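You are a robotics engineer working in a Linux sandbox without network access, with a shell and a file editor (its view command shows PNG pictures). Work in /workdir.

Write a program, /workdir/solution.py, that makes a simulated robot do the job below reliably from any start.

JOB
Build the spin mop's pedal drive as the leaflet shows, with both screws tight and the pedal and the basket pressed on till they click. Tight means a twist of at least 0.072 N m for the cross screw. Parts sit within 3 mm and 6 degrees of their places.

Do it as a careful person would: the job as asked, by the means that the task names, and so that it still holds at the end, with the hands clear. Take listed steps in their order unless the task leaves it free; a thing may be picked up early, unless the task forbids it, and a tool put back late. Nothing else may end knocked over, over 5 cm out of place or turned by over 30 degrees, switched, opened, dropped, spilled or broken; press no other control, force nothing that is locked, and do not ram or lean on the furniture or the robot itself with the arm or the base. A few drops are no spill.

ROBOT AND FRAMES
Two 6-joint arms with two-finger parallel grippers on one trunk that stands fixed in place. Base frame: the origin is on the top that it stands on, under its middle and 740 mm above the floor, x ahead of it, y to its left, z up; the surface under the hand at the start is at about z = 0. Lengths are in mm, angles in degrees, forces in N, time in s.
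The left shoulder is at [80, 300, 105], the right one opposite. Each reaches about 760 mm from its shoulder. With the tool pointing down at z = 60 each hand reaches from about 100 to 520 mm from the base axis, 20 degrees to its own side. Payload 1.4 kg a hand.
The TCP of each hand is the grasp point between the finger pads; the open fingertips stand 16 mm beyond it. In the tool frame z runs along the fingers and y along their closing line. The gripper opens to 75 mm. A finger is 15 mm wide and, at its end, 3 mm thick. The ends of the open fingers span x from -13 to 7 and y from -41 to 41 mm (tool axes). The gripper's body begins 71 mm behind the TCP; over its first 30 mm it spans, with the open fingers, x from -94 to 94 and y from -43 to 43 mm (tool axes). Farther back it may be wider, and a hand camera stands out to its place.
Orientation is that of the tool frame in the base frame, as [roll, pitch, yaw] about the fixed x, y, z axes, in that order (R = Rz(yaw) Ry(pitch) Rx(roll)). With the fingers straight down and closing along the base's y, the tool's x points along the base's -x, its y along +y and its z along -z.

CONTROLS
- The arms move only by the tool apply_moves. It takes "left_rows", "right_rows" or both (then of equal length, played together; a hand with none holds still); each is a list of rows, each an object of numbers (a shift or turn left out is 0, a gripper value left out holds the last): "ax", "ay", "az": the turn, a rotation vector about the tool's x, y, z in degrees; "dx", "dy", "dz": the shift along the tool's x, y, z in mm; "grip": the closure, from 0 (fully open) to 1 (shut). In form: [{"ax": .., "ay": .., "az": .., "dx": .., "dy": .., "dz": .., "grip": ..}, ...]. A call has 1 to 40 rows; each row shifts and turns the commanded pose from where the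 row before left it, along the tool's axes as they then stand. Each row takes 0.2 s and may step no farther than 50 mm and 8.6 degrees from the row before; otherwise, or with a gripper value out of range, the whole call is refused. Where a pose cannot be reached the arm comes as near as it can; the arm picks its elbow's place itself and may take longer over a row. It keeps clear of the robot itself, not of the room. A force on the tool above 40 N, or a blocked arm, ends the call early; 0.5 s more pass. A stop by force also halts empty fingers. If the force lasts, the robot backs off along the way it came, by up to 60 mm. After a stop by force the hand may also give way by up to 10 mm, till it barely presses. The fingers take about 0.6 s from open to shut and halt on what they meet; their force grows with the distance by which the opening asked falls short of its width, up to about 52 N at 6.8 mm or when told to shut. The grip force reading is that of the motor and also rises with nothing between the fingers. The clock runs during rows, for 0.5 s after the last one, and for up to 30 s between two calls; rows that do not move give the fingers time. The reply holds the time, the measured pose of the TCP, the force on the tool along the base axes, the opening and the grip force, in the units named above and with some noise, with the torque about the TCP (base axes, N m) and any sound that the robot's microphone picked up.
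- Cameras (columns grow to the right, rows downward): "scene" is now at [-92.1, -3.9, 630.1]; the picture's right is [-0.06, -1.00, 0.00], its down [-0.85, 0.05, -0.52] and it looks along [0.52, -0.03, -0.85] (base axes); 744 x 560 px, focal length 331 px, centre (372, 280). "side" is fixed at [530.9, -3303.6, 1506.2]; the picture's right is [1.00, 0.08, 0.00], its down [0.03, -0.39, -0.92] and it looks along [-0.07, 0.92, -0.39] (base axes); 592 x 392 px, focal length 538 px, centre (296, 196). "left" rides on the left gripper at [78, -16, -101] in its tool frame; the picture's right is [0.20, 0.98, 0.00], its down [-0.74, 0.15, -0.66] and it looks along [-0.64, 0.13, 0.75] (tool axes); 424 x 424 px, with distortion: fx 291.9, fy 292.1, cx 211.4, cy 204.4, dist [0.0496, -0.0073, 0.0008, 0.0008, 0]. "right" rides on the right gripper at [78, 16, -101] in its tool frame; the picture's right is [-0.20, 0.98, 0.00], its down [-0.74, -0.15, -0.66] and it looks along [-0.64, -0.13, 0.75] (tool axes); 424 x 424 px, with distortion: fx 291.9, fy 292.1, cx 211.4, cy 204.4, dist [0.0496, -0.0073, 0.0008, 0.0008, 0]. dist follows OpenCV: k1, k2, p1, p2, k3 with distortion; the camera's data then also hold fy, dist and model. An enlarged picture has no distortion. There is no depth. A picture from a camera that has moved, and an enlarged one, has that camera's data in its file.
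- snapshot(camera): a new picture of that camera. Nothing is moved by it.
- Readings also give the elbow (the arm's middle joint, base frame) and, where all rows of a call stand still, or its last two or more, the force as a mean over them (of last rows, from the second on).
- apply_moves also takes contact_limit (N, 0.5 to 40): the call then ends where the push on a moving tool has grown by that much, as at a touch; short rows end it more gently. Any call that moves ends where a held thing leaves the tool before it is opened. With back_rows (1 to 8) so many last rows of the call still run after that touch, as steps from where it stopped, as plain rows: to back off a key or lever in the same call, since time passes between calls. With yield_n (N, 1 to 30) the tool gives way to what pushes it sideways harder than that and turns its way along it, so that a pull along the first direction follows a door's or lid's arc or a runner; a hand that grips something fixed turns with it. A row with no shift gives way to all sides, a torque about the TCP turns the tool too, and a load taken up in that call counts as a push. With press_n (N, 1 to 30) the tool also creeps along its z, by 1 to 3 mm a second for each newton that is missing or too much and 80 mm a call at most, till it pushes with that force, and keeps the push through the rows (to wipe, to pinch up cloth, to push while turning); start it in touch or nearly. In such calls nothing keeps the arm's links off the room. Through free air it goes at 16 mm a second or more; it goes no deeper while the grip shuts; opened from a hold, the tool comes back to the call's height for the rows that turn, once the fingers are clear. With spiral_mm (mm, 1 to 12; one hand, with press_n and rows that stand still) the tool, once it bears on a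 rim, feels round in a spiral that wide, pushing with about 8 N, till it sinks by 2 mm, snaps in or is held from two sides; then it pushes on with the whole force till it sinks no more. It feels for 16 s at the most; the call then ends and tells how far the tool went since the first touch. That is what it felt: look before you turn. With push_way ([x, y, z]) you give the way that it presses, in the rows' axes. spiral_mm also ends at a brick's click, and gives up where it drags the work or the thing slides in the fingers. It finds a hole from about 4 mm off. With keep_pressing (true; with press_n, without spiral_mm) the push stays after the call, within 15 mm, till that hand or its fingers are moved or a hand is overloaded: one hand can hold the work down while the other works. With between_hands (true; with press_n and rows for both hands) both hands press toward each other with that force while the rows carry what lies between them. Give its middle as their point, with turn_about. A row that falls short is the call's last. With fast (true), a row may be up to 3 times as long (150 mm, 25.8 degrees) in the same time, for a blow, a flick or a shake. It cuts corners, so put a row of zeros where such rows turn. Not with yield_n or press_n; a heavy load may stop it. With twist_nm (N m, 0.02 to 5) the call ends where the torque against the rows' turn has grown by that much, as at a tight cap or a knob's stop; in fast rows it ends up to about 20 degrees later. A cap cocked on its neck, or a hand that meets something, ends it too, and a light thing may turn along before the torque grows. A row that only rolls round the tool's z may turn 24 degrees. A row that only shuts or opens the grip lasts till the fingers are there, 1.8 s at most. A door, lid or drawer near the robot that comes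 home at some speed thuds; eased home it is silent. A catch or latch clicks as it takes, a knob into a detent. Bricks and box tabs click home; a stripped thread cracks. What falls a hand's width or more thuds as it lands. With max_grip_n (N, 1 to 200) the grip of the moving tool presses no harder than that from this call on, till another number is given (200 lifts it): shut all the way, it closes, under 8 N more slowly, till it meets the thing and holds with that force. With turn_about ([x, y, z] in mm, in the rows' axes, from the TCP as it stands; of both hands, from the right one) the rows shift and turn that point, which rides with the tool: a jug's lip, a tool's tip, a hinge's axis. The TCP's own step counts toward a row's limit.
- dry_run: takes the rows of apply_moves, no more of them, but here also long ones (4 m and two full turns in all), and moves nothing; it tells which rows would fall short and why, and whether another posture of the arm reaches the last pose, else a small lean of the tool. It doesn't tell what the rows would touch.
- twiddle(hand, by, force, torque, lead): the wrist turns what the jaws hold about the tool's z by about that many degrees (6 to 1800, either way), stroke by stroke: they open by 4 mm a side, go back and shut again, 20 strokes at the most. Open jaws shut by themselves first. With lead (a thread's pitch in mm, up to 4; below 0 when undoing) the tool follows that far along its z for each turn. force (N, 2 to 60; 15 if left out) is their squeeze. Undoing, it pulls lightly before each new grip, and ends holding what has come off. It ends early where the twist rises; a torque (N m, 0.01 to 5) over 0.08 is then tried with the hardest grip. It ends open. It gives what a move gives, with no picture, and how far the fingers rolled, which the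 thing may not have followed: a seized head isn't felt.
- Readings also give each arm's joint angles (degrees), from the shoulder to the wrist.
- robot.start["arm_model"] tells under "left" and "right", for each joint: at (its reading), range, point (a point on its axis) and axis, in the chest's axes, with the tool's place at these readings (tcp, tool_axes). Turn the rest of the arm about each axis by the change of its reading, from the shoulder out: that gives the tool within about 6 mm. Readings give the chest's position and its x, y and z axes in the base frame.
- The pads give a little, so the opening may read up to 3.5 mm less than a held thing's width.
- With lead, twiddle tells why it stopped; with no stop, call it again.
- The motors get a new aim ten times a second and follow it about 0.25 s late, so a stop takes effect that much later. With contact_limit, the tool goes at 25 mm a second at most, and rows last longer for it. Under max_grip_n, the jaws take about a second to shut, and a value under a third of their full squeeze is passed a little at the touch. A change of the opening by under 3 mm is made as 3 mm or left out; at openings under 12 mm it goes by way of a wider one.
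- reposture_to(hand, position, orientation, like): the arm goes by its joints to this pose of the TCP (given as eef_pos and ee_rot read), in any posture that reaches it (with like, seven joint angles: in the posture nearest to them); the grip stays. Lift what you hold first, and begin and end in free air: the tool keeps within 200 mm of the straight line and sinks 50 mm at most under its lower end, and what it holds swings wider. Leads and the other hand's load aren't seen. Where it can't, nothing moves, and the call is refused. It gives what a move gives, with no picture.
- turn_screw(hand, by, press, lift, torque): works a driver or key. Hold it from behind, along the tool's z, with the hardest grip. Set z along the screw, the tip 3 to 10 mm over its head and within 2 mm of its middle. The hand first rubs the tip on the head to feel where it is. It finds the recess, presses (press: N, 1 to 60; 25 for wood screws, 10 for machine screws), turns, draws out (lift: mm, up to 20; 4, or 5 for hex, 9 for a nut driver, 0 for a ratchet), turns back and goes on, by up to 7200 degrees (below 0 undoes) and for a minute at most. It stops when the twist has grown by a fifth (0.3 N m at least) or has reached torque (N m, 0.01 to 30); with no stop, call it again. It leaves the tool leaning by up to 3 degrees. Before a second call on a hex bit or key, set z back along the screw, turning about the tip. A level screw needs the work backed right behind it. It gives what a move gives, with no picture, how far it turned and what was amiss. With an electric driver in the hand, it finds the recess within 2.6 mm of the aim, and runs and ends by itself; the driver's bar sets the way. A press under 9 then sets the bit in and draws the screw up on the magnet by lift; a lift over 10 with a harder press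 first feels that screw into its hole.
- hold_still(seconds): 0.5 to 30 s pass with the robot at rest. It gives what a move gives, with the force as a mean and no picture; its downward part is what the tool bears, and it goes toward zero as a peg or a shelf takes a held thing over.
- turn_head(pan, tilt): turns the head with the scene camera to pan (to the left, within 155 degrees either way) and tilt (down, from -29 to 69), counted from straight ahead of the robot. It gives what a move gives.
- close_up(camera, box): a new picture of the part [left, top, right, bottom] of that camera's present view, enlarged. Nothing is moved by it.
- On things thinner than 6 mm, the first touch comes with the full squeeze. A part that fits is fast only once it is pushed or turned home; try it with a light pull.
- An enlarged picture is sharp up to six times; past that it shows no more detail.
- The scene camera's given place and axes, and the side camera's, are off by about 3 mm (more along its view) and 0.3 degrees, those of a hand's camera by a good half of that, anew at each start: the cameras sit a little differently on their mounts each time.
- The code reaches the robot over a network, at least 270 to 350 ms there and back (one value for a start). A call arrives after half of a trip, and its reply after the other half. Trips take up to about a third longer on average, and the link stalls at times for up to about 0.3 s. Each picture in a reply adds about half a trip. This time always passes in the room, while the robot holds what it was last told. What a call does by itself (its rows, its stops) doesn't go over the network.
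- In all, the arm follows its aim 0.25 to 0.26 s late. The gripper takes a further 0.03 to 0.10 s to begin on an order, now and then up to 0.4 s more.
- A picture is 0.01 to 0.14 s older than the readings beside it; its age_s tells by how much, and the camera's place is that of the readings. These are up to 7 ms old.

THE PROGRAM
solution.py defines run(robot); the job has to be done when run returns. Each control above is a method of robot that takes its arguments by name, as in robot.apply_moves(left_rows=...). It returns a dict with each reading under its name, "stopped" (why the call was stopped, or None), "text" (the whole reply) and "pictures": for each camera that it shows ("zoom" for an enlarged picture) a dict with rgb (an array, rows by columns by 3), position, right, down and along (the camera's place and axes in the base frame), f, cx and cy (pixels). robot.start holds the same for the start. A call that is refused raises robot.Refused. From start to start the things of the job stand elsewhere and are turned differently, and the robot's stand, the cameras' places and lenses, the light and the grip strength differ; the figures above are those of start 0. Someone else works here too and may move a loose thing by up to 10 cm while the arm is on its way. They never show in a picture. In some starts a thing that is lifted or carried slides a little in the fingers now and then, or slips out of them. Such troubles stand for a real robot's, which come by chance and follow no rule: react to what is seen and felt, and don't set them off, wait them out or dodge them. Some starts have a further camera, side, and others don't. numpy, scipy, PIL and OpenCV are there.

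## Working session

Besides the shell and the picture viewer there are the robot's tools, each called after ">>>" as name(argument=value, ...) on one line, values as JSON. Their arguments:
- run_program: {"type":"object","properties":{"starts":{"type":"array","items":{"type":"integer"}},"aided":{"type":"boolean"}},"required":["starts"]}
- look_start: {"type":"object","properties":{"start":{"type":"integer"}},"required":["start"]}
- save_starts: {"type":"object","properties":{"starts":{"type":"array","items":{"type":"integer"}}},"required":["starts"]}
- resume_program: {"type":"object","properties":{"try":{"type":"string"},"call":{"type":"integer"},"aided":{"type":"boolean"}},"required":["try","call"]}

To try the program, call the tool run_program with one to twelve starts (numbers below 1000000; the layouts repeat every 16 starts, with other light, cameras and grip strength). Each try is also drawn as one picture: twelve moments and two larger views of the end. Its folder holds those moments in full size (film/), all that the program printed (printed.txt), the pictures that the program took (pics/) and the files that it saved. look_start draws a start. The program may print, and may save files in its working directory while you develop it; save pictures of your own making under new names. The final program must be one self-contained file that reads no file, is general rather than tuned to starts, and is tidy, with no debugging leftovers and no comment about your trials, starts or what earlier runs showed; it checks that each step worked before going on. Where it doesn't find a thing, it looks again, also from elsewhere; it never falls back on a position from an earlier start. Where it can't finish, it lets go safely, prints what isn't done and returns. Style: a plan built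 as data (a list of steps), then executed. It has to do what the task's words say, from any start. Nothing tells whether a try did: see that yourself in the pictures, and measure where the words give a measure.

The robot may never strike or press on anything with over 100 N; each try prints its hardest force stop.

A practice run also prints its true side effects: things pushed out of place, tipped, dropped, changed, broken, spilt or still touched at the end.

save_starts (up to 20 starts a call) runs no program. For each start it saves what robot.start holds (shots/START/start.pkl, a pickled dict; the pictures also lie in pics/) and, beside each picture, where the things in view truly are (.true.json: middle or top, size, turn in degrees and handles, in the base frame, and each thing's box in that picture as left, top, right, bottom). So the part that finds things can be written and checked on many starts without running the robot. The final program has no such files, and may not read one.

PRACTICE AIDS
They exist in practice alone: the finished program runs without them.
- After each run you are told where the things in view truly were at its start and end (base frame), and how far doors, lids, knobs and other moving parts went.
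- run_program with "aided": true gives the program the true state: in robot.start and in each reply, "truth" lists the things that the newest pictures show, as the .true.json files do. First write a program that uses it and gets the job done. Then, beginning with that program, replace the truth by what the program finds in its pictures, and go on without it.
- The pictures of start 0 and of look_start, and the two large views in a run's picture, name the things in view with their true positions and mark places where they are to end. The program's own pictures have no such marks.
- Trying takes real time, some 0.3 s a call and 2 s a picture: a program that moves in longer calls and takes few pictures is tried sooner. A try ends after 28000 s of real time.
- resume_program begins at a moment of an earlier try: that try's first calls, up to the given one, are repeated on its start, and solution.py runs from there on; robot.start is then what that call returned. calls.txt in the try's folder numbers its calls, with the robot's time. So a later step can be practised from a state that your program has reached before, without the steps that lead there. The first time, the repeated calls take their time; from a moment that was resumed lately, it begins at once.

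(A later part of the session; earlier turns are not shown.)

```bash
cd /workdir && cat src/i_bench.py src/j_move.py
```

```text
# ---------------------------------------------------------------- knowing where things are

@dataclass(eq=False)
class Thing:
    """'place' is its pose on the table, or in its parent (a thing or a hand) while it rides on that; None while it is not known."""
    name: str
    kind: Kind
    place: np.ndarray = None
    parent: object = None
    spot: int = None

    @property
    def pose(self):
        return self.place if self.parent is None else self.parent.pose @ self.place

    @property
    def middle(self):
        return carry(self.pose, self.kind.shape.centre)

    def turned(self, axis, most, step=2.0):
        """Its pose, and those turned about an axis through its middle by up to 'most' degrees either way."""
        angles = radians(np.arange(0, most + 0.1, step))
        turns = pose(Rotation.from_rotvec(np.outer(np.r_[angles, -angles[1:]], axis)).as_matrix())
        return pose(at=self.middle) @ turns @ pose(at=-self.middle) @ self.pose

    def put(self, place, parent=None):
        self.place, self.parent, self.spot = place, parent, None


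def peaks(image, most, floor):
    """The rows and columns of an image's highest local maxima."""
    found = np.argwhere((image == cv2.dilate(image, np.ones((9, 9), np.uint8))) & (image > floor))
    return found[np.argsort(-image[tuple(found.T)])][:most]


def paint(mask, view, points):
    """Fills the outline that the points have in the view."""
    ahead = carry(inv(view.pose), points)
    ahead = ahead[ahead[:, 2] > 10]
    if len(ahead) > 2:
        cv2.fillConvexPoly(mask, cv2.convexHull(view.pixel(ahead).clip(-2e4, 2e4).round().astype(np.int32)), 1)


class Bench:
    """The robot's arms and cameras, and what they have found out about the things on the table."""
    GOOD = 0.6

    def __init__(self, robot):
        self.robot, self.model, self.clutter = robot, Calibration(robot.start), Clutter()
        self.arms = {hand: Arm(robot, hand, self.model) for hand in SIDES}
        self.lenses = {name: View(robot.start["pictures"][name], np.eye(4)) for name in ("scene", *SIDES)}
        table = kinds()
        self.things = {name: Thing(name, table[name.rstrip(" 12")]) for name in (
            "leaflet", "housing", "cover", "basket", "white gear", "yellow gear", "spindle", "bar", "pedal", "screwdriver",
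            "block", "rest", "spring", "screw 1", "screw 2")}

    def known(self, *but):
        return [thing for thing in self.things.values() if thing.place is not None and thing not in but]

    def obstacles(self, arm, *but, parked=True):
        """What is in the way of an arm, with the other arm folded up or where it now is."""
        other = next(a for a in self.arms.values() if a is not arm)
        frames = self.model.frames(other.hand, FOLDED) if parked else other.frames
        centres, radii = arm_balls(frames)
        balls = gripper_balls(other.hand, other.width)[-21:]
        placed = [(thing.kind.blocks, thing.pose) for thing in self.known(arm.load, *but)] + [(KEEP_OUT, np.eye(4))]
        return Obstacles(placed, (np.r_[centres, carry(frames[-1], np.r_[balls[:, :3], [[-8, 0, -10], [-30, 0, -45]]])],
                                  np.r_[radii, balls[:, 3], 45, 55]), self.clutter)

    # ------------------------------------------------------------ taking pictures

    def camera(self, name):
        arm = self.arms.get(name)
        return self.model.camera(name, arm.q, arm.slack) if arm else self.model.camera(name)

    def viewed(self, name, picture):
        where = self.camera(name)
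        clouds = [cloud for hand, arm in self.arms.items() if hand != name for cloud in arm_outlines(arm.frames, hand, arm.width)]
        clouds += [solid.corners for solid in MAST]
        return View(picture, where, self.lenses[name].white, [carry(inv(where), cloud) for cloud in clouds], name)

    def zoomed(self, name, corner, size):
        box = np.r_[corner, corner + size].round(2).tolist()
        return self.robot.close_up(camera=name, box=box)["pictures"]["zoom"]

    def picture(self, name, centre=None, radius=None):
        """A view of a ball around this centre, as near as the camera has it, or all that the camera sees."""
        lens = self.lenses[name]
        size, middle = lens.size.astype(float), lens.size / 2
        if centre is not None:
            local = carry(inv(self.camera(name)), centre)
            spread = 2 * radius * lens.f * norm(local) / max(local[2], 30) ** 2
            size, middle = size * np.clip(spread / size.min(), 1 / 6, 1), lens.pixel(local)
        return self.viewed(name, self.zoomed(name, np.clip(middle - size / 2, 0, lens.size - size), size))

    def overview(self):
        """The scene camera's whole view, at twice the size."""
        half = self.lenses["scene"].size / 2
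        tiles = [[self.zoomed("scene", half * [i, j], half) for i in (0, 1)] for j in (0, 1)]
        return self.viewed("scene", dict(tiles[0][0], rgb=np.vstack([np.hstack([t["rgb"] for t in row]) for row in tiles])))

    def hiding(self, view, thing, at):
        """The shapes that may stand between the camera and a thing near this point."""
        eye, others = view.pose[:3, 3], []
        way = unit(at - eye)
        for other in self.known(thing):
            along = (other.middle - eye) @ way
            aside = norm(other.middle - eye - along * way)
            if aside < other.kind.shape.radius + thing.kind.shape.radius and along < norm(at - eye) + 100:
                others.append((other.kind.shape, other.pose))
        arm = self.arms.get(view.camera)
        return others + ([(fingers(arm.width), arm.pose)] if arm else [])

    # ------------------------------------------------------------ looking at things whose place is roughly known

    def fitted(self, view, thing, starts, reach, spread):
        held = isinstance(thing.parent, Arm)
        others = self.hiding(view, thing, carry(starts[0], thing.kind.shape.centre))
        axes = thing.parent.pose[:3, :3] if thing.parent else np.eye(3)
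        return locate(view, thing.kind.shape, starts, reach, spread, others, axes, level=not held)

    def best_twin(self, thing, found):
        """The best of the fits that are whole teeth apart."""
        kind, others = thing.kind, self.hiding(found.view, thing, carry(found.pose, thing.kind.shape.centre))
        twins = [fit(found.view, kind.shape, found.pose @ spin(k * kind.period / kind.twins), doubt(0.3, 0.5), 0, others)
                 for k in range(1, kind.twins)]
        return max([found] + twins, key=lambda f: f.edges)

    def note(self, thing, found):
        """Takes in a fit of a thing that rests on the table."""
        frame = levelled(found.pose @ inv(thing.kind.lie))
        if thing.spot is None or np.abs(to_twist(inv(self.model.spot(thing.spot)) @ frame) * [1, 1, 0, 0, 0, 50]).max() > self.error(found.view.camera):
            thing.spot = self.model.new_spot(frame, 20)
        covariance = found.covariance(thing.kind.shape)
        arm = self.arms.get(found.view.camera)
        q, slack = (arm.q, arm.slack) if arm else (np.zeros(6), np.zeros(6))
        thing.place = self.model.add(Sighting(found.view.camera, q, slack, found.local, covariance, thing.spot, thing.kind.lie))
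        found.view.pose = self.camera(found.view.camera)
        for other in self.known(thing):
            if other.spot is not None:
                other.place = self.model.spot(other.spot) @ other.kind.lie

    def error(self, camera):
        """How far off, in mm, a thing may seem to this camera, by how well it is calibrated."""
        postures = len({tuple(s.q.round(1)) for s in self.model.sightings if s.camera == camera})
        return 5 if camera == "scene" else (45, 22, 14, 10, 7)[min(postures, 4)]

    def sight(self, camera, thing, reach=8, view=None):
        """Looks at a thing where it should rest on the table. Tells whether it is there."""
        view = view or self.picture(camera, thing.middle, thing.kind.shape.radius + reach + 4)
        spread = doubt(max(2, reach / 3), [0.12 * reach + 0.5] * 2 + [3])
        found = self.fitted(view, thing, thing.turned(UP, 0.25 * reach), reach, spread)
        if self.GOOD / 2 < found.merit < 0.75:
            found = max(found, self.fitted(view, thing, [found.pose], 2, spread), key=lambda f: f.merit)
        if found.merit > self.GOOD and found.share > 0.2:
            self.note(thing, found)
        return found.merit > self.GOOD

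    def sight_rider(self, view, thing, starts, reach, spread):
        """Looks at a thing that is held or lies on another one, and takes over its pose there. Gives the fit's merit."""
        found = self.fitted(view, thing, starts, reach, spread)
        if found.merit > self.GOOD:
            shape, start = thing.kind.shape, starts[0]
            prior = np.linalg.inv(stiffness_of(shape, start, spread, thing.parent.pose[:3, :3]))
            step = prior @ np.linalg.solve(prior + found.covariance(shape), to_twist(inv(start) @ found.pose))
            thing.place = inv(thing.parent.pose) @ start @ from_twist(step)
        return found.merit

    def find_mount(self, arm):
        """Finds where the hand's camera sits, from how it sees the fingers."""
        view = self.picture(arm.hand, arm.pose[:3, 3], arm.width / 2 + 22)
        found = locate(view, fingers(arm.width), [arm.pose], 6, doubt(3, 0.1), level=False)
        if found.outline > 0.3:
            eye = inv(found.local)[:3, 3]
            self.model.add_mount(arm.hand, eye + FINGERS_SEEM_NEARER * unit(eye))

    # ------------------------------------------------------------ searching

    def silhouettes(self, view, *but):
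        mask = np.zeros(view.raw.shape[:2], np.uint8)
        for thing in self.known(*but):
            for block in thing.kind.blocks[:1 if thing.name == "leaflet" else None]:
                paint(mask, view, carry(thing.pose, block.corners))
        return cv2.dilate(mask, np.ones((2 * int(view.f / 130) + 1,) * 2, np.uint8))

    def find_leaflet(self, view):
        """Finds the leaflet by its three rows of four teal pictures, and then by its outline."""
        teal = blurred((view.tinted("teal") > 0.25).astype(np.float32), view.f / 70)
        inside = [(x, 0, z) for x in (-150, -50, 50, 150) for z in (48, 135, 210)]
        outside = [(x, 0, z) for x in (-150, -50, 50, 150) for z in (0, 275)] + [(x, 0, z) for x in (-225, 225) for z in (48, 135, 210)]
        x, y, yaw = (grid.ravel() for grid in np.mgrid[200:900:16, -700:700:16, -1.6:1.6:0.1])
        poses = flat(x, y, yaw + np.arctan2(y, x) - pi / 2)
        column, row = view.project(carry(poses @ CARD, inside + outside)).clip(0, view.size - 1).astype(int).T
        best = poses[np.argmax(teal[row[:12], column[:12]].mean(0) - teal[row[12:], column[12:]].mean(0))]
        leaflet = self.things["leaflet"]
        found = self.fitted(view, leaflet, [best @ spin(angle) for angle in radians([0, -3, 3, -6, 6])], 15, doubt([9, 9, 1], [0.3, 0.3, 3]))
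        leaflet.put(levelled(found.pose if found.merit > 0.4 else best))

    def table_top(self, view, grid):
        """Which points of a level grid the view shows on the table: within the hull of the grey ground before the wall."""
        pixels = view.project(grid)
        seen = view.shows(pixels) & (carry(inv(self.things["leaflet"].pose), grid)[..., 1] < 100)
        grey = cv2.erode((seen & (sample(view.strange, pixels) == 0)).astype(np.uint8), np.ones((5, 5)))
        _, labels, stats, _ = cv2.connectedComponentsWithStats(grey)
        hull, areas = np.zeros_like(grey), stats[:, cv2.CC_STAT_AREA] * (np.arange(len(stats)) > 0)
        if areas.any():
            cv2.fillConvexPoly(hull, cv2.convexHull(cv2.findNonZero((areas > 0.2 * areas.max())[labels].astype(np.uint8))), 1)
        return seen & (hull > 0)

    def candidates(self, view, thing):
        """Places where the view shows a patch of about the thing's colour and size."""
        shape = thing.kind.shape
        cell = max(1.5, shape.radius / 12)
        x, y = np.mgrid[-120:900:cell, -800:800:cell]
        grid = np.dstack([x, y, np.full(x.shape, carry(thing.kind.lie, shape.centre)[2])])
        pixels = view.project(grid)
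        usable = self.table_top(view, grid) & (sample(self.silhouettes(view, thing), pixels) == 0)
        patch = sample(view.tinted(shape.colour) if shape.colour else view.speckle, pixels)
        if thing.name == "basket":
            patch = np.maximum(patch - 0.35, sample(view.speckle, pixels))
        width = shape.radius / cell
        crowd = blurred(patch if shape.colour else np.maximum(patch, sample(view.strange, pixels)), 1.1 * width)
        lumps = blurred(patch * usable, 0.4 * width) - (0.8 if shape.colour else 1.5) * crowd
        return [grid[i, j] for i, j in peaks(lumps * usable, 6, 0.03)]

    def stands_out(self, found, shape):
        """How much more the fitted outline of a metal thing is marked inside than the ground around it."""
        view, inside = found.view, np.zeros(found.view.raw.shape[:2], np.uint8)
        paint(inside, view, carry(found.pose, shape.corners))
        apart = cv2.distanceTransform(1 - inside, cv2.DIST_L2, 3) * found.local[2, 3] / view.f
        marks = norm(np.dstack(slopes(blurred(view.rgb, 1.0))), axis=2) / (view.rgb.mean(2) + 0.1) > 0.04 + 2 * view.grain
        return marks[inside > 0].mean() - 3 * (marks | (view.strange > 0))[(apart > 2.5) & (apart < 6)].mean()

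    def search(self, view, thing):
        """Looks for a thing all over the view, and at the likely places closely. Tells whether it was found."""
        kind, metal = thing.kind, thing.kind.shape.colour is None
        turns = spin(np.linspace(0, kind.period, int(kind.period / radians(15 if metal else 5)) + 1, endpoint=False))
        centre = carry(kind.lie, kind.shape.centre) * [1, 1, 0]
        for point in self.candidates(view, thing):
            rough = self.fitted(view, thing, shift(*point[:2]) @ turns @ pose(at=-centre) @ kind.lie, 0.4 * kind.shape.radius,
                                doubt([4, 4, 1], [0.4, 0.4, 4]))
            if rough.merit < (0.4 if metal else kind.least - 0.17):
                continue
            middle = carry(rough.pose, kind.shape.centre)
            near = self.picture(view.camera, middle, 1.3 * kind.shape.radius + 10)
            starts = shift(*middle) @ (turns if metal else turns[:1]) @ shift(*-middle) @ rough.pose
            found = self.fitted(near, thing, starts, 4, doubt([3, 3, 1.5], [0.6, 0.6, 4]))
            if found.share > 0.4 and found.merit > kind.least and (not metal or found.merit + self.stands_out(found, kind.shape) > 1.25):
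                thing.put(found.pose)
                self.note(thing, self.best_twin(thing, found))
                return True
        return False

    def survey(self, view):
        """Checks the loose things that the view should show, searches for the missing ones and maps the rest."""
        if self.things["leaflet"].place is None:
            self.find_leaflet(view)
        loose = [thing for thing in self.things.values() if not thing.parent and thing.name not in ("leaflet", "spring")]
        for thing in loose:
            if thing.place is None:
                self.search(view, thing)
        self.clutter.update(view, view.strange, self.silhouettes(view))


# ---------------------------------------------------------------- finding ways for the arms

PAST_FINGERS = spin(radians(-17), 0)


def strain(q):
    """How ill postures suit fine work; infinite where they cannot be had."""
    margin = degrees(leeway(q))
    return np.where(margin > 2.5, 12 / np.maximum(margin, 1) + (q[..., 4] / 0.7) ** 2 + (q[..., 5] / 2.5) ** 2, np.inf)


class Mover(Bench):
    """Takes the hands from place to place, clear of everything."""

    def __init__(self, robot):
        super().__init__(robot)
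        self.dice = np.random.default_rng(0)

    def room(self, arm, obstacles, q, width, load=None):
        """The least room, beyond what it needs, that any part of the arm and of its load has in these postures."""
        frames, balls = self.model.frames(arm.hand, q), gripper_balls(arm.hand, width)
        if load:
            balls = np.r_[balls, np.pad(carry(load.place, load.kind.hull), ((0, 0), (0, 2)))]
        centres, radii = arm_balls(frames)
        points = np.concatenate([carry(frames[-1], balls[:, :3]), centres[..., 3:, :]], -2)
        return obstacles.room(points, np.r_[balls[:, 3] + balls[:, 4], radii[3:] + 12]).min(-1)

    def margin(self, arm):
        return 12 + self.error(arm.hand) / 2

    def threaded(self, arm, postures):
        """A path through these postures, in steps that start and end gently."""
        dense = np.concatenate([np.linspace(a, b, 25)[1:] for a, b in zip(postures, postures[1:])])
        dense = gaussian_filter1d(np.r_[[postures[0]] * 4, dense, [postures[-1]] * 4], 1.0, axis=0, mode="nearest")
        poses = self.model.frames(arm.hand, dense)[-1]
        steps = to_twist(inv(poses[:-1]) @ poses[1:])
        way = np.r_[0, np.cumsum(np.maximum(norm(steps[:, :3], axis=1) / 44, norm(steps[:, 3:], axis=1) / radians(7.5)))]
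        speeds = next(v for v in (np.minimum(1, np.minimum(np.arange(n) + 1, n - np.arange(n)) / 4) for n in count(1)) if v.sum() >= way[-1])
        return np.array([np.interp(np.cumsum(speeds) / speeds.sum() * way[-1], way, joint) for joint in dense.T]).T

    def way_to(self, arm, goal, width):
        """The lowest path to a posture that keeps a margin, which shrinks near its ends; None if every path is blocked."""
        obstacles, margin = self.obstacles(arm, parked=False), self.margin(arm)
        ends = np.array([arm.q, goal])
        end_room = self.room(arm, obstacles, ends, width, arm.load)
        end_places = self.model.frames(arm.hand, ends)[-1][:, :3, 3]
        lifts = [ends - radians([0, angle, 0, -angle / 3, 0, 0]) for angle in (0, 7, 14, 24)]
        tucks = [lifts[2] + share * (FOLDED - lifts[2]) * [0, 1, 1, 1, 1, 0] for share in (0.35, 0.7, 1)]
        choices = [[ends[0], *vias, ends[1]] for vias in lifts] + [[ends[0], lifts[2][0], *vias, lifts[2][1], ends[1]] for vias in tucks]
        choices += [[ends[0], *vias, ends[1]] for vias in tucks]
        best, most = None, -margin
        for postures in choices:
            path = self.threaded(arm, postures)
            if leeway(path).min() < 0:
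                continue
            dense = np.r_[path, (path + np.r_[[arm.q], path[:-1]]) / 2]
            away = norm(self.model.frames(arm.hand, dense)[-1][:, None, :3, 3] - end_places, axis=2)
            spare = (self.room(arm, obstacles, dense, width, arm.load) - np.minimum(margin, (end_room + 0.15 * away - 1).min(1))).min()
            if spare >= 0:
                return path
            if spare > most and spare > -0.5 * margin:
                best, most = path, spare
        return best

    def travel(self, arm, goal, width=None):
        """Takes the arm to a posture, after the other one has made way."""
        for other in self.arms.values():
            if other is not arm and np.abs(other.q - FOLDED)[1:4].max() > 0.2:
                self.park(other)
        path = self.way_to(arm, goal, max(arm.width, width or 0))
        if path is None:
            raise Trouble(f"the {arm.hand} hand has no free way")
        arm.follow(path, width)

    def park(self, arm, swing=0.0):
        goal = FOLDED + [swing, 0, 0, 0, 0, 0]
        if np.abs(arm.q - goal).max() > 0.03:
            path = self.way_to(arm, goal, arm.width)
            if path is None:
                raise Trouble(f"the {arm.hand} arm cannot be folded up")
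            arm.follow(path)

    def vantage(self, arm, point, distances, novelty=0.0):
        """A posture from which the hand's camera looks at the point; 'novelty' favours those that differ from earlier ones."""
        n = 1500
        out = point - self.model.foot(arm.hand)[:3, 3]
        heading, pitch, roll = (radians(self.dice.uniform(*span, n)) for span in ((-75, 75), (12, 62), (135, 225)))
        looks = turn(2, np.arctan2(out[1], out[0]) + heading - pi / 2) @ turn(0, pi + pitch) @ turn(2, roll)
        tools = pose(looks, point) @ shift(z=-self.dice.uniform(*distances, n)) @ PAST_FINGERS @ inv(self.model.mount(arm.hand))
        q = arm.joints_for(tools)
        q = q[(strain(q) < 3) & (lean_of(tools @ pose(DOWN)) < radians(40))][:300]
        q = q[self.room(arm, self.obstacles(arm), q, arm.width, arm.load) > self.margin(arm)] if len(q) else q
        if not len(q):
            raise Trouble(f"the {arm.hand} hand finds no place to look from")
        earlier = np.array([s.q for s in self.model.sightings if s.camera == arm.hand] or [arm.q])
        return q[np.argmin(strain(q) - novelty * norm((q[:, None] - earlier) * [1, 1.5, 1.5, 1.5, 1.5, 0.7], axis=2).min(1))]

    def acquaint(self, arm):
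        """Calibrates an arm by looking at the larger things from several postures."""
        foot = self.model.foot(arm.hand)[:3, 3]
        marks = [thing for thing in self.known() if not thing.parent and thing.kind.shape.colour and thing.kind.shape.radius > 25]
        large = sorted((thing for thing in marks if thing.name in ("housing", "cover")), key=lambda thing: norm(thing.middle - foot))
        large = [thing for thing in large if norm(thing.middle - foot) < 560] or large[:1]
        for k in range(7):
            if self.error(arm.hand) < 8:
                return
            target = large[k % len(large)]
            self.travel(arm, self.vantage(arm, target.middle, (210, 300), novelty=4.0 * (k > 0)), 30)
            self.find_mount(arm)
            view = self.picture(arm.hand)
            if self.sight(arm.hand, target, self.error(arm.hand), view):
                for thing in marks:
                    if thing is not target and norm(view.project(thing.middle) - view.centre) < 0.36 * view.size[0]:
                        self.sight(arm.hand, thing, 12, view)
        raise Trouble(f"the {arm.hand} hand's camera does not make out the housing")

    def take_stock(self):
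        """Surveys the table from the head, with the arms swung aside for as long as something is missing."""
        for swing in (0, 40, -35):
            for arm in self.arms.values():
                self.park(arm, radians(swing) * SIDES[arm.hand])
            self.survey(self.overview())
            if all(thing.place is not None for thing in self.things.values() if thing.name != "spring"):
                break
        for arm in self.arms.values():
            self.park(arm)
```

```bash
cd /workdir && cat src/k_hand.py; for f in dev/m3.py dev/m5.py dev/hook.py dev/lib.py dev/v.py dev/build.py dev/lg.sh; do echo "#### $f"; cat $f; done
```

```text
# ---------------------------------------------------------------- taking and setting down

class Lost(Trouble):
    """A thing is not where it was thought to be."""


@dataclass
class Hold:
    """A way to move a thing: the arm, the tool's pose in the thing's frame and the thing's pose at the end."""
    cost: float
    arm: Arm = None
    grasp: np.ndarray = None
    goal: np.ndarray = None


def tips_height(tools):
    return carry(tools, [PAD_X, 0, TIP])[..., 2]


class Handler(Mover):
    """Picks things up and brings them somewhere."""
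    GAP, LET_GO, IN_HAND = 5.0, 2.0, doubt([1.2, 0.5, 1.0], [1.5, 3, 3])

    def awkward(self, arm, tools, others):
        """The cost of working at these poses, from which the tool must also get to the other ones."""
        q = arm.joints_for(tools)
        return strain(q) + 0.3 * strain(arm.joints_for(others)) + 2 * lean_of(tools @ pose(DOWN)) ** 2 + np.fmax(q[..., 1] - 0.9, 0)

    def crowded(self, arm, obstacles, tools, others, width):
        """The cost of having little room at these poses and on the way to the other ones."""
        ends = arm.joints_for(tools), arm.joints_for(others)
        room = np.min([self.room(arm, obstacles, ends[0] + share * (ends[1] - ends[0]), width) for share in (0, 0.4, 1)], axis=0)
        return np.where(room > -7, np.exp(-np.maximum(room, -7) / 2.5), np.inf)

    def backed_off(self, thing, tools, height):
        """The tool's poses, drawn back along the fingers till their tips are so high over the thing."""
        top = carry(thing.pose, thing.kind.shape.corners)[:, 2].max()
        return tools @ shift(z=np.maximum(top + height - tips_height(tools), 0) / np.minimum(tools[..., 2, 2], -0.3))

    def pick_costs(self, arm, thing):
        tools = thing.pose @ thing.kind.grasp.poses
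        looks = self.backed_off(thing, tools, 30)
        costs = self.awkward(arm, tools, looks)
        can = np.isfinite(costs)
        if can.any():
            costs[can] += self.crowded(arm, self.obstacles(arm, thing), tools[can], looks[can], thing.kind.grasp.width + 2 * self.GAP)
        return costs

    def best_hold(self, arm, thing, pick_costs, goals, lift):
        """The arm's cheapest way to take the thing and to let it down by 'lift' mm to one of the goals."""
        grasps, best = thing.kind.grasp.poses, Hold(np.inf)
        tools = goals[:, None] @ grasps
        costs = pick_costs + self.awkward(arm, tools, raised(tools, lift))
        order = np.argsort(costs, axis=None)[:min(np.isfinite(costs).sum(), 1500)]
        obstacles = self.obstacles(arm, thing)
        for first in range(0, len(order), 100):
            i, j = np.unravel_index(order[first:first + 100], costs.shape)
            if costs[i[0], j[0]] > best.cost:
                break
            total = costs[i, j] + self.crowded(arm, obstacles, tools[i, j], raised(tools[i, j], lift), thing.kind.grasp.width + 2 * self.LET_GO)
            k = np.argmin(total)
            if total[k] < best.cost:
                best = Hold(total[k], arm, grasps[j[k]], goals[i[k]])
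        return best

    def choose_hold(self, thing, goals, lift):
        holds = [self.best_hold(arm, thing, self.pick_costs(arm, thing), goals, lift) for arm in self.arms.values()]
        return min(holds, key=lambda hold: hold.cost)

    def free_spots(self, thing):
        """Poses in which the thing could lie on the table, well clear of all else."""
        x, y = (grid.ravel() for grid in np.mgrid[140:500:30, -420:421:30])
        reach = thing.kind.shape.radius + 22
        rim = np.c_[np.r_[ring(0, 0, reach, 12), ring(0, 0, reach / 2, 6), [[0, 0]]], np.full(19, 12)]
        free = self.obstacles(self.arms["left"], thing).room(carry(shift(x, y), rim), 0).min(1) > 11
        centre = carry(thing.kind.lie, thing.kind.shape.centre) * [1, 1, 0]
        turns = spin(radians(np.arange(0, 360, 360 if thing.kind.grasp.yaws is ANY_WAY else 20)))
        return (shift(x[free], y[free])[:, None] @ turns @ pose(at=-centre) @ thing.kind.lie).reshape(-1, 4, 4)

    def choose_relay(self, thing, goals, lift):
        """The best hold for laying the thing down on the table somewhere, from where it can then be taken to a goal."""
        grasps, spots, start = thing.kind.grasp.poses, self.free_spots(thing), (thing.place, thing.parent, thing.spot)
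        picks = {arm: self.pick_costs(arm, thing) for arm in self.arms.values()}
        first, second = np.full((2, len(spots)), np.inf)
        for arm in picks:
            there = self.awkward(arm, spots[:, None] @ grasps, raised(spots[:, None] @ grasps, 40))
            last = self.awkward(arm, goals[:, None] @ grasps, raised(goals[:, None] @ grasps, lift)).min(0)
            first, second = np.minimum(first, (there + picks[arm]).min(1)), np.minimum(second, (there + last).min(1))
        best, costs = Hold(np.inf), first + second + self.dice.uniform(0, 0.5, len(spots))
        for spot in spots[np.argsort(costs)[:min(25, np.isfinite(costs).sum())]]:
            hold = min((self.best_hold(arm, thing, picks[arm], spot[None], 40) for arm in picks), key=lambda hold: hold.cost)
            thing.put(spot)
            hold.cost += self.choose_hold(thing, goals, lift).cost
            thing.place, thing.parent, thing.spot = start
            best = min(best, hold, key=lambda hold: hold.cost)
        return best

    def see_before_pick(self, arm, thing, reach):
        if not self.sight(arm.hand, thing.parent or thing, reach):
            raise Lost(f"the {thing.name} is not where it was seen")
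        if thing.parent:
            self.see_spring(self.picture(arm.hand, thing.middle, 20))

    def see_spring(self, view):
        """Finds how the spring lies on its rest, and how its coil is turned."""
        spring, rest = self.things["spring"], self.things["rest"]
        others, rolls = self.hiding(view, spring, spring.middle), radians(np.arange(0, 360, 24))
        starts = rest.pose @ shift(x=np.array([-1, 1])[:, None], z=SPRING_ON_REST) @ spin(rolls, 1)
        found = max((fit(view, spring_shape(), T, doubt([0.6, 0.2, 0.2], [0.5, 8, 1]), 0.6, others, rest.pose[:3, :3])
                     for T in starts.reshape(-1, 4, 4)), key=lambda f: f.merit)
        place = inv(rest.pose) @ found.pose
        say('spring', found.merit, place[:3, 3], degrees(np.arctan2(place[0, 2], place[2, 2])))
        if found.merit < 0.4:
            raise Lost("the spring is not on its rest")
        spring.kind.shape, spring.place = spring_shape(np.arctan2(place[0, 2], place[2, 2])), shift(np.clip(place[0, 3], -1, 1), 0, SPRING_ON_REST)

    def pick(self, thing, hold):
        arm, grasp = hold.arm, thing.kind.grasp
        pinch = carry(inv(hold.grasp), grasp.centre)
        self.acquaint(arm)
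        if (thing.pose @ hold.grasp)[2, 0] < -0.45:
            self.travel(arm, self.vantage(arm, thing.middle, (170, 220)), grasp.width + 2 * self.GAP)
            self.see_before_pick(arm, thing, 12)
        self.travel(arm, arm.joints_for(self.backed_off(thing, thing.pose @ hold.grasp, 30)), grasp.width + 2 * self.GAP)
        self.see_before_pick(arm, thing, 12)
        arm.hover(thing.pose @ hold.grasp, 14)
        self.see_before_pick(arm, thing, 4)
        target = thing.pose @ hold.grasp
        n0 = _Dev.n
        arm.settle(target, pinch)
        n1 = _Dev.n
        short = arm.sink(target, pinch)
        say('pick short', short, 'calls', n1 - n0, _Dev.n - n1, 'miss', carry(inv(target) @ arm.pose, pinch) - pinch)
        arm.set_fingers(0, grasp.force)
        say('closed', arm.width, arm.reply[arm.hand + '_grip_force'], 'miss', carry(inv(target) @ arm.pose, pinch) - pinch)
        held = inv(arm.pose) @ thing.pose
        twist = to_twist(held @ hold.grasp)[3:] * [0, 1, 0]
        arm.load = thing
        thing.put(pose(at=carry(held, grasp.centre) * [1, 0, 1]) @ from_twist(np.r_[0, 0, 0, twist]) @ pose(at=-pinch) @ inv(hold.grasp), arm)
        arm.line(raised(arm.pose, 25), 8)
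        self.see_load(arm)

    def see_load(self, arm, reach=3):
        thing = arm.load
        view = self.picture(arm.hand, thing.middle, thing.kind.shape.radius + reach + 3)
        return self.sight_rider(view, thing, [thing.pose], reach, self.IN_HAND) > self.GOOD

    def line_up(self, arm, host, seat, height, lift):
        """Brings the load to where the shoulder alone lets it down to this height over its seat, looking on the way."""
        def over(height):
            return raised(host.pose @ seat, height) @ inv(arm.load.place)

        self.travel(arm, arm.joints_for(over(lift)))
        self.see_load(arm)
        self.sight(arm.hand, host, 8)
        arm.hover(over(height), 5)
        self.sight(arm.hand, host, 4)
        arm.settle(over(height), arm.load.place[:3, 3])
        return over

    def let_go(self, arm, parent):
        thing = arm.load
        place = inv(parent.pose) @ thing.pose if parent else levelled(thing.pose @ inv(thing.kind.lie)) @ thing.kind.lie
        arm.follow(arm.q[None], free=False)
        arm.set_fingers(thing.kind.grasp.width + 2 * self.LET_GO)
        arm.load = None
        thing.put(place, parent)
        arm.follow(arm.q - np.outer([0.3, 0.6, 1], [0, 12 / norm(arm.levers(arm.pose[:3, 3])[:, 1]), 0, 0, 0, 0]))
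        arm.line(self.backed_off(thing, arm.pose, 25), 6)

    def lay_down(self, arm, place):
        tool = place @ inv(arm.load.place)
        self.travel(arm, arm.joints_for(raised(tool, 40)))
        self.see_load(arm)
        tool = place @ inv(arm.load.place)
        arm.hover(tool, 9)
        arm.sink(tool, arm.load.place[:3, 3], 1.0)
        self.let_go(arm, None)

    def fetch(self, thing, goals, lift):
        """Takes the thing in a hand so that it can get to one of the goals, by way of the table if need be."""
        for _ in range(3):
            hold = self.choose_hold(thing, goals, lift)
            relay = self.choose_relay(thing, goals, lift) if hold.cost > 9 and not thing.parent else Hold(np.inf)
            say(thing.name, 'direct', hold.cost, 'relay', relay.cost)
            if hold.cost < relay.cost + 4:
                self.pick(thing, hold)
                return hold
            if relay.arm is None:
                break
            self.pick(thing, relay)
            self.lay_down(relay.arm, relay.goal)
        raise Trouble(f"no hand can bring the {thing.name} to its place")
#### dev/m3.py
def seats_for(b,name):
    S=lambda x,y,z,a:shift(x,y,z)@spin(np.array(a,float))
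    if name=='bar': return S(CHANNEL_X,-42,4.7,[0]),5,33
    if name=='spring':
        end=carry(b.things['bar'].place,[0,57,0])[1]
        return S(-52.5,(end+44.6)/2,10.7,[0,pi]),8,35
    if name=='yellow gear': return S(PINS[name],AXLE_Y,4.8,radians(np.arange(0,360,15))),27,48
    yy=yaw_of(b.things['yellow gear'].place) if name in('spindle','white gear') else 0
    if name=='spindle': return S(PINS[name],AXLE_Y,4.8,pi+pi/12-yy*22/12+np.arange(12)*pi/6),22,48
    if name=='white gear': return S(PINS[name],AXLE_Y,4.8,pi/28-(yy-pi)*10/28+np.arange(28)*pi/14),27,48
    if name=='cover': return S(0,0,12.5,[0]),33,72
    if name=='pedal': return b.things['bar'].place@S(*PEG,9.55,[0,pi]),9,36
    if name=='basket': return b.things['spindle'].place@S(0,0,46,SQUARE_PHASE+np.arange(4)*pi/2),18,38
    return S(*POSTS[name=='screw 2'],31,radians(np.arange(0,360,10))),6.5,30
def rel(b,t,seat):
    x=to_twist(inv(b.things['housing'].pose@seat)@t.pose); return np.r_[x[:3],degrees(x[3:])].round(1)
def check(b,arm,t,seat):
    h=b.things['housing']; b.sight(arm.hand,h,4)
    b.sight_rider(b.picture(arm.hand,t.middle,t.kind.shape.radius+8),t,[h.pose@seat,t.pose],3,doubt([1.5,1.5,.2],[.2,.2,2])); say('after',rel(b,t,seat))
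def put_in(b,name):
    t=b.things[name]; h=b.things['housing']
    if name=='spring': t.put(shift(z=SPRING_ON_REST),b.things['rest'])
    seats,entry,lift=seats_for(b,name); hold=b.fetch(t,h.pose@seats,lift); seat=inv(h.pose)@hold.goal; arm=hold.arm
    seat=seats[np.argmin([norm(to_twist(inv(s)@seat)[3:]) for s in seats])]
    say(name,arm.hand,'tilt',degrees(lean_of(hold.goal@hold.grasp@pose(DOWN))),'q',degrees(arm.joints_for(hold.goal@hold.grasp)))
    over=b.line_up(arm,h,seat,entry,lift); pt=t.place[:3,3]
    say('lined up',rel(b,t,seat))
    if entry>12:
        say('entered',arm.sink(over(entry-4),pt),rel(b,t,seat))
        arm.line(over(3),2.5,free=False); say('lowered',rel(b,t,seat),arm.force)
    say('short',arm.sink(over(-3),pt),rel(b,t,seat),arm.force)
    if name=='bar':
        seat=seat@shift(y=-3.5); arm.line(h.pose@seat@shift(y=-1,z=.2)@inv(t.place),1.5,free=False); say('slid',rel(b,t,seat),arm.force)
    b.picture(arm.hand); b.picture('scene',t.middle,60)
    if name in('pedal','basket'):
        _dump(b,name+' on')
        for F in (5,10,15,20,26,32):
            r=robot_.apply_moves(**{arm.hand+'_rows':[{}]*10},press_n=F,push_way=(-arm.pose[2,:3]).tolist()); arm.read(r); arm.aim=None
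            say('press',F,rel(b,t,seat),arm.force,r['text'][-300:] if F==5 else '')
        b.see_load(arm); say(rel(b,t,seat))
    b.let_go(arm,h); check(b,arm,t,seat)
    if 'screw' in name: b.picture('scene',t.middle,25)
def run(robot):
    global robot_; robot_=robot
    names=['bar','spring','yellow gear','spindle','white gear','cover','screw 1','screw 2','pedal','basket']
    if _BLOB: b=_restore(Handler,robot,_BLOB); names=names[names.index(_LABEL):]
    else: b=Handler(robot); b.survey(b.overview()); b.take_stock()
    for name in names:
        _dump(b,name); put_in(b,name)
    _dump(b,'end')
#### dev/m5.py
exec_m3=None
def rel(b,t,T):
    x=to_twist(inv(T)@t.pose); return np.r_[x[:3],degrees(x[3:])].round(1)
def see_head(b,arm,t):
    v=b.picture(arm.hand,t.middle,12); f=locate(v,t.kind.shape,[t.pose],3,doubt([1,1,.1],.2),b.hiding(v,t,t.middle),v.pose[:3,:3],level=False)
    say('head',f.merit,(f.pose-t.pose)[:3,3]@arm.pose[:3,:3])
    if f.merit>.5: t.place=inv(arm.pose)@f.pose
def run(robot):
    b=_restore(Handler,robot,_BLOB); t=b.things['screw 1']; c=b.things['cover']; h=b.things['housing']
    say('cover on housing',to_twist(c.place)); c.kind.lie=shift(z=12.9); c.put(levelled(c.pose)@c.kind.lie)
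    Handler.see_load=lambda b,arm,reach=3: see_head(b,arm,arm.load)
    seats=shift(*POSTS[0],COVER_TOP)@spin(radians(np.arange(0,360,10)))
    hold=b.choose_hold(t,c.pose@seats,25); say(hold.cost); b.pick(t,hold); arm=hold.arm; seat=inv(c.pose)@hold.goal
    seat=shift(*POSTS[0],COVER_TOP)@spin(yaw_of(seat))
    over=b.line_up(arm,c,seat,1.5,25); b.see_load(arm); b.sight(arm.hand,c,3); tip=t.place[:3,3]
    say('lined',rel(b,t,c.pose@seat)); arm.settle(over(0),tip); say('lined',rel(b,t,c.pose@seat))
    arm.sink(over(-12),tip); say('sunk',rel(b,t,c.pose@seat),arm.force)
    b.see_load(arm); b.sight(arm.hand,c,3); say('seen',rel(b,t,c.pose@seat)); b.picture('scene',t.middle,25)
    _dump(b,'in'); b.let_go(arm,c); b.picture(arm.hand,t.middle,25); b.picture('scene',t.middle,25); _dump(b,'free')
#### dev/hook.py
# ---------------------------------------------------------------- DEV HOOK
import pickle as _pk, time as _time, base64 as _b64, zlib as _zl, traceback as _tb
np.set_printoptions(precision=2, suppress=True, linewidth=200)
class _Dev:
    n = 0; t = 0; fits = []; calls = []; states = {}; log = None; truth = []; pics = {}
def say(*a):
    if _Dev.log is None: _Dev.log = open('log.txt', 'w')
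    print(f'[{_Dev.n} {_Dev.t:.0f}s]', *a, file=_Dev.log, flush=True)
class _Spy:
    def __init__(s, robot): s._r, s.start, s.Refused = robot, robot.start, robot.Refused
    def __getattr__(s, name):
        def call(**k):
            r = getattr(s._r, name)(**k); _Dev.n += 1; _Dev.t = r.get('t', _Dev.t)
            if name != 'close_up':
                _Dev.calls.append((_Dev.n, name, {a: b for a, b in k.items() if 'rows' not in a}, {a: b for a, b in r.items() if a not in ('pictures', 'truth')}))
                odd = {a: b for a, b in r.items() if b and a not in ('t', 'text', 'pictures', 'truth') and not a.startswith(('left_', 'right_', 'chest', 'head')) and 'allow a turn' not in a}
                if odd: say('  reply', name, odd)
            else:
                r['pictures']['zoom']['n'] = _Dev.n; _Dev.pics[_Dev.n] = cv2.imencode('.jpg', r['pictures']['zoom']['rgb'], [cv2.IMWRITE_JPEG_QUALITY, 93, cv2.IMWRITE_JPEG_SAMPLING_FACTOR, cv2.IMWRITE_JPEG_SAMPLING_FACTOR_444])[1]
                if 'truth' in r: _Dev.truth.append((_Dev.n, r['truth']))
            return r
        return call
_view_init = View.__init__
def _vi(self, picture, *a, **k):
    _view_init(self, picture, *a, **k); self.n = picture.get('n', -1)
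View.__init__ = _vi
_fitted = Bench.fitted
def _f(self, view, thing, starts, reach, spread, *a, **k):
    f = _fitted(self, view, thing, starts, reach, spread, *a, **k)
    if view.size[0] < 800:
        arm = self.arms.get(view.camera)
        _Dev.fits.append(dict(n=view.n, name=thing.name, cam=view.camera, f=view.f, centre=view.centre, pose=view.pose, white=view.white, covers=[c.astype(np.float32) for c in view.covers],
            starts=np.array(starts), reach=reach, spread=spread, found=f.pose, merit=(f.outline, f.edges, f.share), held=isinstance(thing.parent, Arm),
            axes=thing.parent.pose[:3, :3] if thing.parent else np.eye(3), others=[(t.name, t.pose) for t in self.known(thing)], hand=arm and (arm.width, arm.pose)))
        c = thing.kind.shape.centre; d = carry(f.pose, c) - carry(starts[0], c); r = degrees(Rotation.from_matrix(f.pose[:3, :3] @ starts[0][:3, :3].T).as_rotvec())
        if isinstance(thing.parent, Arm): d, r = d @ thing.parent.pose[:3, :3], r @ thing.parent.pose[:3, :3]
        if view.camera != 'scene' or f.merit > .55: say(f'  fit {view.camera} {thing.name}{" (held)" if isinstance(thing.parent, Arm) else ""} {f.outline:.2f}/{f.edges:.2f} sh{f.share:.2f} d', d.round(1), 'r', r.round(1))
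    return f
Bench.fitted = _f
_send = Arm.send
def _s(self, aims, *a, **k):
    ok = _send(self, aims, *a, **k); _Dev.calls[-1][2].update(hand=self.hand, aim=aims[-1], q=self.q, rows=len(aims), tool=self.pose); return ok
Arm.send = _s
def _dump(b, label):
    key = lambda p: None if p is None else ('arm', p.hand) if isinstance(p, Arm) else ('thing', p.name)
    plain = lambda o, *skip: {k: v for k, v in vars(o).items() if k not in skip}
    _Dev.states[label] = _pk.dumps(dict(n=_Dev.n, model=plain(b.model, 'sightings'), sightings=[vars(s) for s in b.model.sightings], clutter=np.packbits(b.clutter.taken),
        arms={h: dict(plain(a, 'robot', 'model', 'load', 'reply'), load=a.load and a.load.name) for h, a in b.arms.items()},
        things={k: dict(plain(t, 'kind', 'parent'), parent=key(t.parent)) for k, t in b.things.items()},
        lenses={k: dict(f=v.f, cx=v.centre[0] + .5, cy=v.centre[1] + .5, size=v.size, white=v.white) for k, v in b.lenses.items()},
        rest=plain(b, 'robot', 'model', 'clutter', 'arms', 'things', 'lenses')))
    say('=== STATE', label)
def _restore(cls, robot, blob):
    S = _pk.loads(blob); b = cls.__new__(cls); b.robot = robot; _Dev.n = S['n']
    b.model = Calibration.__new__(Calibration); vars(b.model).update(S['model']); b.model.sightings = [Sighting(**s) for s in S['sightings']]
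    b.clutter = Clutter(); b.clutter.taken = np.unpackbits(S['clutter'])[:b.clutter.taken.size].reshape(Clutter.SIZE) > 0
    b.clutter.apart = cv2.distanceTransform((~b.clutter.taken).astype(np.uint8), cv2.DIST_L2, 5).clip(0, 250) * Clutter.CELL
    b.lenses = {k: View(dict(v, rgb=np.zeros((*v['size'][::-1], 3), np.uint8)), np.eye(4), v['white']) for k, v in S['lenses'].items()}
    table = kinds(); b.things = {k: Thing(k, table[k.rstrip(' 12')]) for k in S['things']}; b.arms = {}
    for h, a in S['arms'].items():
        arm = b.arms[h] = Arm(robot, h, b.model); vars(arm).update(a); arm.load = b.things.get(a['load'])
    for k, t in S['things'].items():
        vars(b.things[k]).update(t); p = t['parent']; b.things[k].parent = p and (b.arms if p[0] == 'arm' else b.things)[p[1]]
    vars(b).update(S['rest']); return b
def _save():
    _pk.dump(dict(fits=_Dev.fits, calls=_Dev.calls, states=_Dev.states, truth=_Dev.truth, pics=_Dev.pics), open('log.pkl', 'wb'))
def _guard(f):
    def run(robot):
        t0 = _time.process_time()
        try: f(_Spy(robot))
        except Exception: say(_tb.format_exc()); print(_tb.format_exc().strip().split(chr(10))[-1])
        say('cpu', _time.process_time() - t0); _save()
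    return run
#### dev/lib.py
import glob,pickle,time,sys
sys.path.insert(0,'/workdir/dev')
for _f in sorted(glob.glob('/workdir/src/[a-y]_*.py')): exec(compile(open(_f).read(),_f,'exec'))
from util import sheet, load
np.set_printoptions(precision=2,suppress=True,linewidth=170)
def overlay(view,items,others=(),scale=2):
    im=cv2.resize(view.raw,None,fx=scale,fy=scale,interpolation=cv2.INTER_CUBIC)
    for shape,T in items:
        e=Edges(view,shape,T,others,2500)
        if not len(e.points): continue
        at,_=e.drawn(inv(view.pose)@T)
        for a,o in zip(((at+.5)*scale-.5).round().astype(int),e.outline):
            cv2.circle(im,tuple(map(int,a)),1 if scale>1.5 else 0,(255,0,255) if o else (255,255,0),-1)
    return im
def bundle(build,x,step,items,pose_of,reach=(4,3,2.5,2.5,2.5,2.5)):
    """items: (view, others, key); pose_of(x,key) -> pose. Least squares on the distance to found edge points."""
    from scipy.spatial import cKDTree
    from scipy.optimize import least_squares
    x0=x.copy()
    for r in reach:
        S=build(x); obs=[]
        for v,o,key in items:
            T=pose_of(x,key); e=Edges(v,S,T,o,600); found,n,w=e.search(inv(v.pose)@T,r); obs.append((v,key,e.index,e.outward*(np.abs(S.marks[2][e.index,2])*(S.marks[4][e.index]==WIRE))[:,None],found,n,w,S.marks[0][e.index]))
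        base=S; w0=np.abs(S.marks[2][:,2]).max()
        def res(y):
            S=build(x+y*step,base); out=[]
            for v,key,idx,off,found,n,w,_ in obs:
                p=S.marks[0][idx]+off*np.abs(S.marks[2][:,2]).max()/w0
                out.append(((found-v.project(carry(pose_of(x+y*step,key),p)))*n).sum(1)*np.sqrt(w))
            return np.r_[np.concatenate(out),(x+y*step-x0)/step*.3]
        s=least_squares(res,np.zeros(len(x)),loss='cauchy',f_scale=.5,diff_step=None,jac=lambda y:np.array([(res(y+d*.02)-res(y))/.02 for d in np.eye(len(y))]).T,max_nfev=5); x=x+s.x*step
    return x
class Fake:
    """Serves saved scene tiles."""
    def __init__(s,n,k=0):
        s.L=load(f'009_start{n}'); s.start=dict(s.L['start']); s.use(k); s.truth=[]
        for t in s.L['truth']:
            if not any(u['name']==t['name'] and norm(np.subtract(u['centre'],t['centre']))<5 for u in s.truth): s.truth.append(t)
    def use(s,k):
        S=s.L['sets'][k]; T=S['tiles']; s.start.update(S['read']); s.p=T[0]
        s.big=np.vstack([np.hstack([t['rgb'] for t in T[3*j:3*j+3]]) for j in range(3)])
    def close_up(s,camera,box):
        z=744/(box[2]-box[0])/3; M=np.float32([[z,0,-3*box[0]*z+(z-1)/2],[0,z,-3*box[1]*z+(z-1)/2]])
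        src=s.big if z>=1 else cv2.GaussianBlur(s.big,(0,0),.35/z)
        return {'pictures':{'zoom':dict(s.p,rgb=cv2.warpAffine(src,M,(744,560),flags=cv2.INTER_CUBIC),f=s.p['f']*z,cx=(s.p['cx']-3*box[0])*z,cy=(s.p['cy']-3*box[1])*z)}}
exec(open('/workdir/dev/hook.py').read().split('_view_init = View')[0].split('class _Dev')[0])
def restore(run,label,cls=None):
    """Bench state of a try, with a dummy robot."""
    src=open('/workdir/dev/hook.py').read(); g=dict(globals()); exec(src[src.index('class _Dev'):src.index('def say')]+src[src.index('def _restore'):src.index('def _save')],g)
    class R: start=pickle.load(open('/workdir/shots/0/start.pkl','rb'))
    return g['_restore'](cls or globals().get('Builder',Mover),R,load(run)['states'][label])
#### dev/v.py
"""v.py run n1 n2 ... : pictures with the last fit drawn (prefix r = raw)"""
from lib import *
from PIL import Image
K=kinds()
import functools
load=functools.cache(load)
def raw(run,n): return cv2.imdecode(load(run)['pics'][n],1) if 'pics' in load(run) else np.array(Image.open(f'/workdir/runs/{run}/pics/{mapped(run,n)}').convert('RGB'))
def mapped(run,n):
    cs=[int(l.split()[0]) for l in open(f'/workdir/runs/{run}/calls.txt') if 'close_up' in l]
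    return sorted(f.split('/')[-1] for f in glob.glob(f'/workdir/runs/{run}/pics/*zoom.png'))[cs.index(n)]
def view_of(run,F):
    return View(dict(rgb=raw(run,F['n']),f=F['f'],cx=F['centre'][0]+.5,cy=F['centre'][1]+.5),F['pose'],F['white'],F['covers'],F['cam'])
def others_of(F):
    return [(K[n.rstrip(' 12')].shape,T) for n,T in F['others'] if norm(T[:3,3]-F['found'][:3,3])<200]+([(fingers(F['hand'][0]),F['hand'][1])] if F['hand'] else [])
if __name__=='__main__':
    run=sys.argv[1]; L=load(run); ims=[]; args=sys.argv[2:]
    for a in args:
        n=int(a.lstrip('r')); Fs={F['name']:F for F in L['fits'] if F['n']==n}
        if a[0]=='r' or not Fs: im=raw(run,n)
        else:
            for k,F in enumerate(Fs.values()):
                v=view_of(run,F)
                if k: v.raw=im
                im=overlay(v,[(K[F['name'].rstrip(' 12')].shape,F['found'])],others_of(F),1)
        ims.append(im if im.shape[1]<500 else cv2.resize(im,(563,424),interpolation=cv2.INTER_AREA)[:,70:494])
    sheet(ims,'a.png',min(3,len(ims)) if len(ims)!=4 else 2,1,args)
#### dev/build.py
"""build.py [dev main file] [try state-label]   (no args: the final program)"""
import sys,glob,pickle,base64,zlib
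src='\n\n'.join(open(f).read().strip('\n')+'\n' for f in sorted(glob.glob('/workdir/src/[a-z]_*.py')))
if len(sys.argv)>1:
    src+='\n\n'+open('/workdir/dev/hook.py').read()+'\n_BLOB = None\n'
    if len(sys.argv)>2:
        blob=pickle.load(open(f'/workdir/runs/{sys.argv[2]}/log.pkl','rb'))['states'][sys.argv[3]]
        src+=f"_LABEL = {sys.argv[3]!r}\n_BLOB = _zl.decompress(_b64.b64decode({base64.b64encode(zlib.compress(blob))!r}))\n"
        print('resume at call',pickle.loads(blob)['n'])
    src+=open('/workdir/dev/'+sys.argv[1]).read()+'\nrun = _guard(run)\n'
compile(src,'solution.py','exec'); open('/workdir/solution.py','w').write(src)
#### dev/lg.sh
#!/bin/bash
# lg.sh run from to [all]: log lines between call numbers
awk -F'[][]' -v a=${2:-0} -v b=${3:-99999} '/^\[/{split($2,x," "); n=x[1]} n>=a && n<=b' /workdir/runs/$1/log.txt | { if [ -z "$4" ]; then grep -v "  fit "; else cat; fi; } | grep -v '^  File\|^    \|^$' | sed -E 's/([0-9]\.[0-9]{2})[0-9]+/\1/g; s/  +/ /g' | cut -c1-200
```

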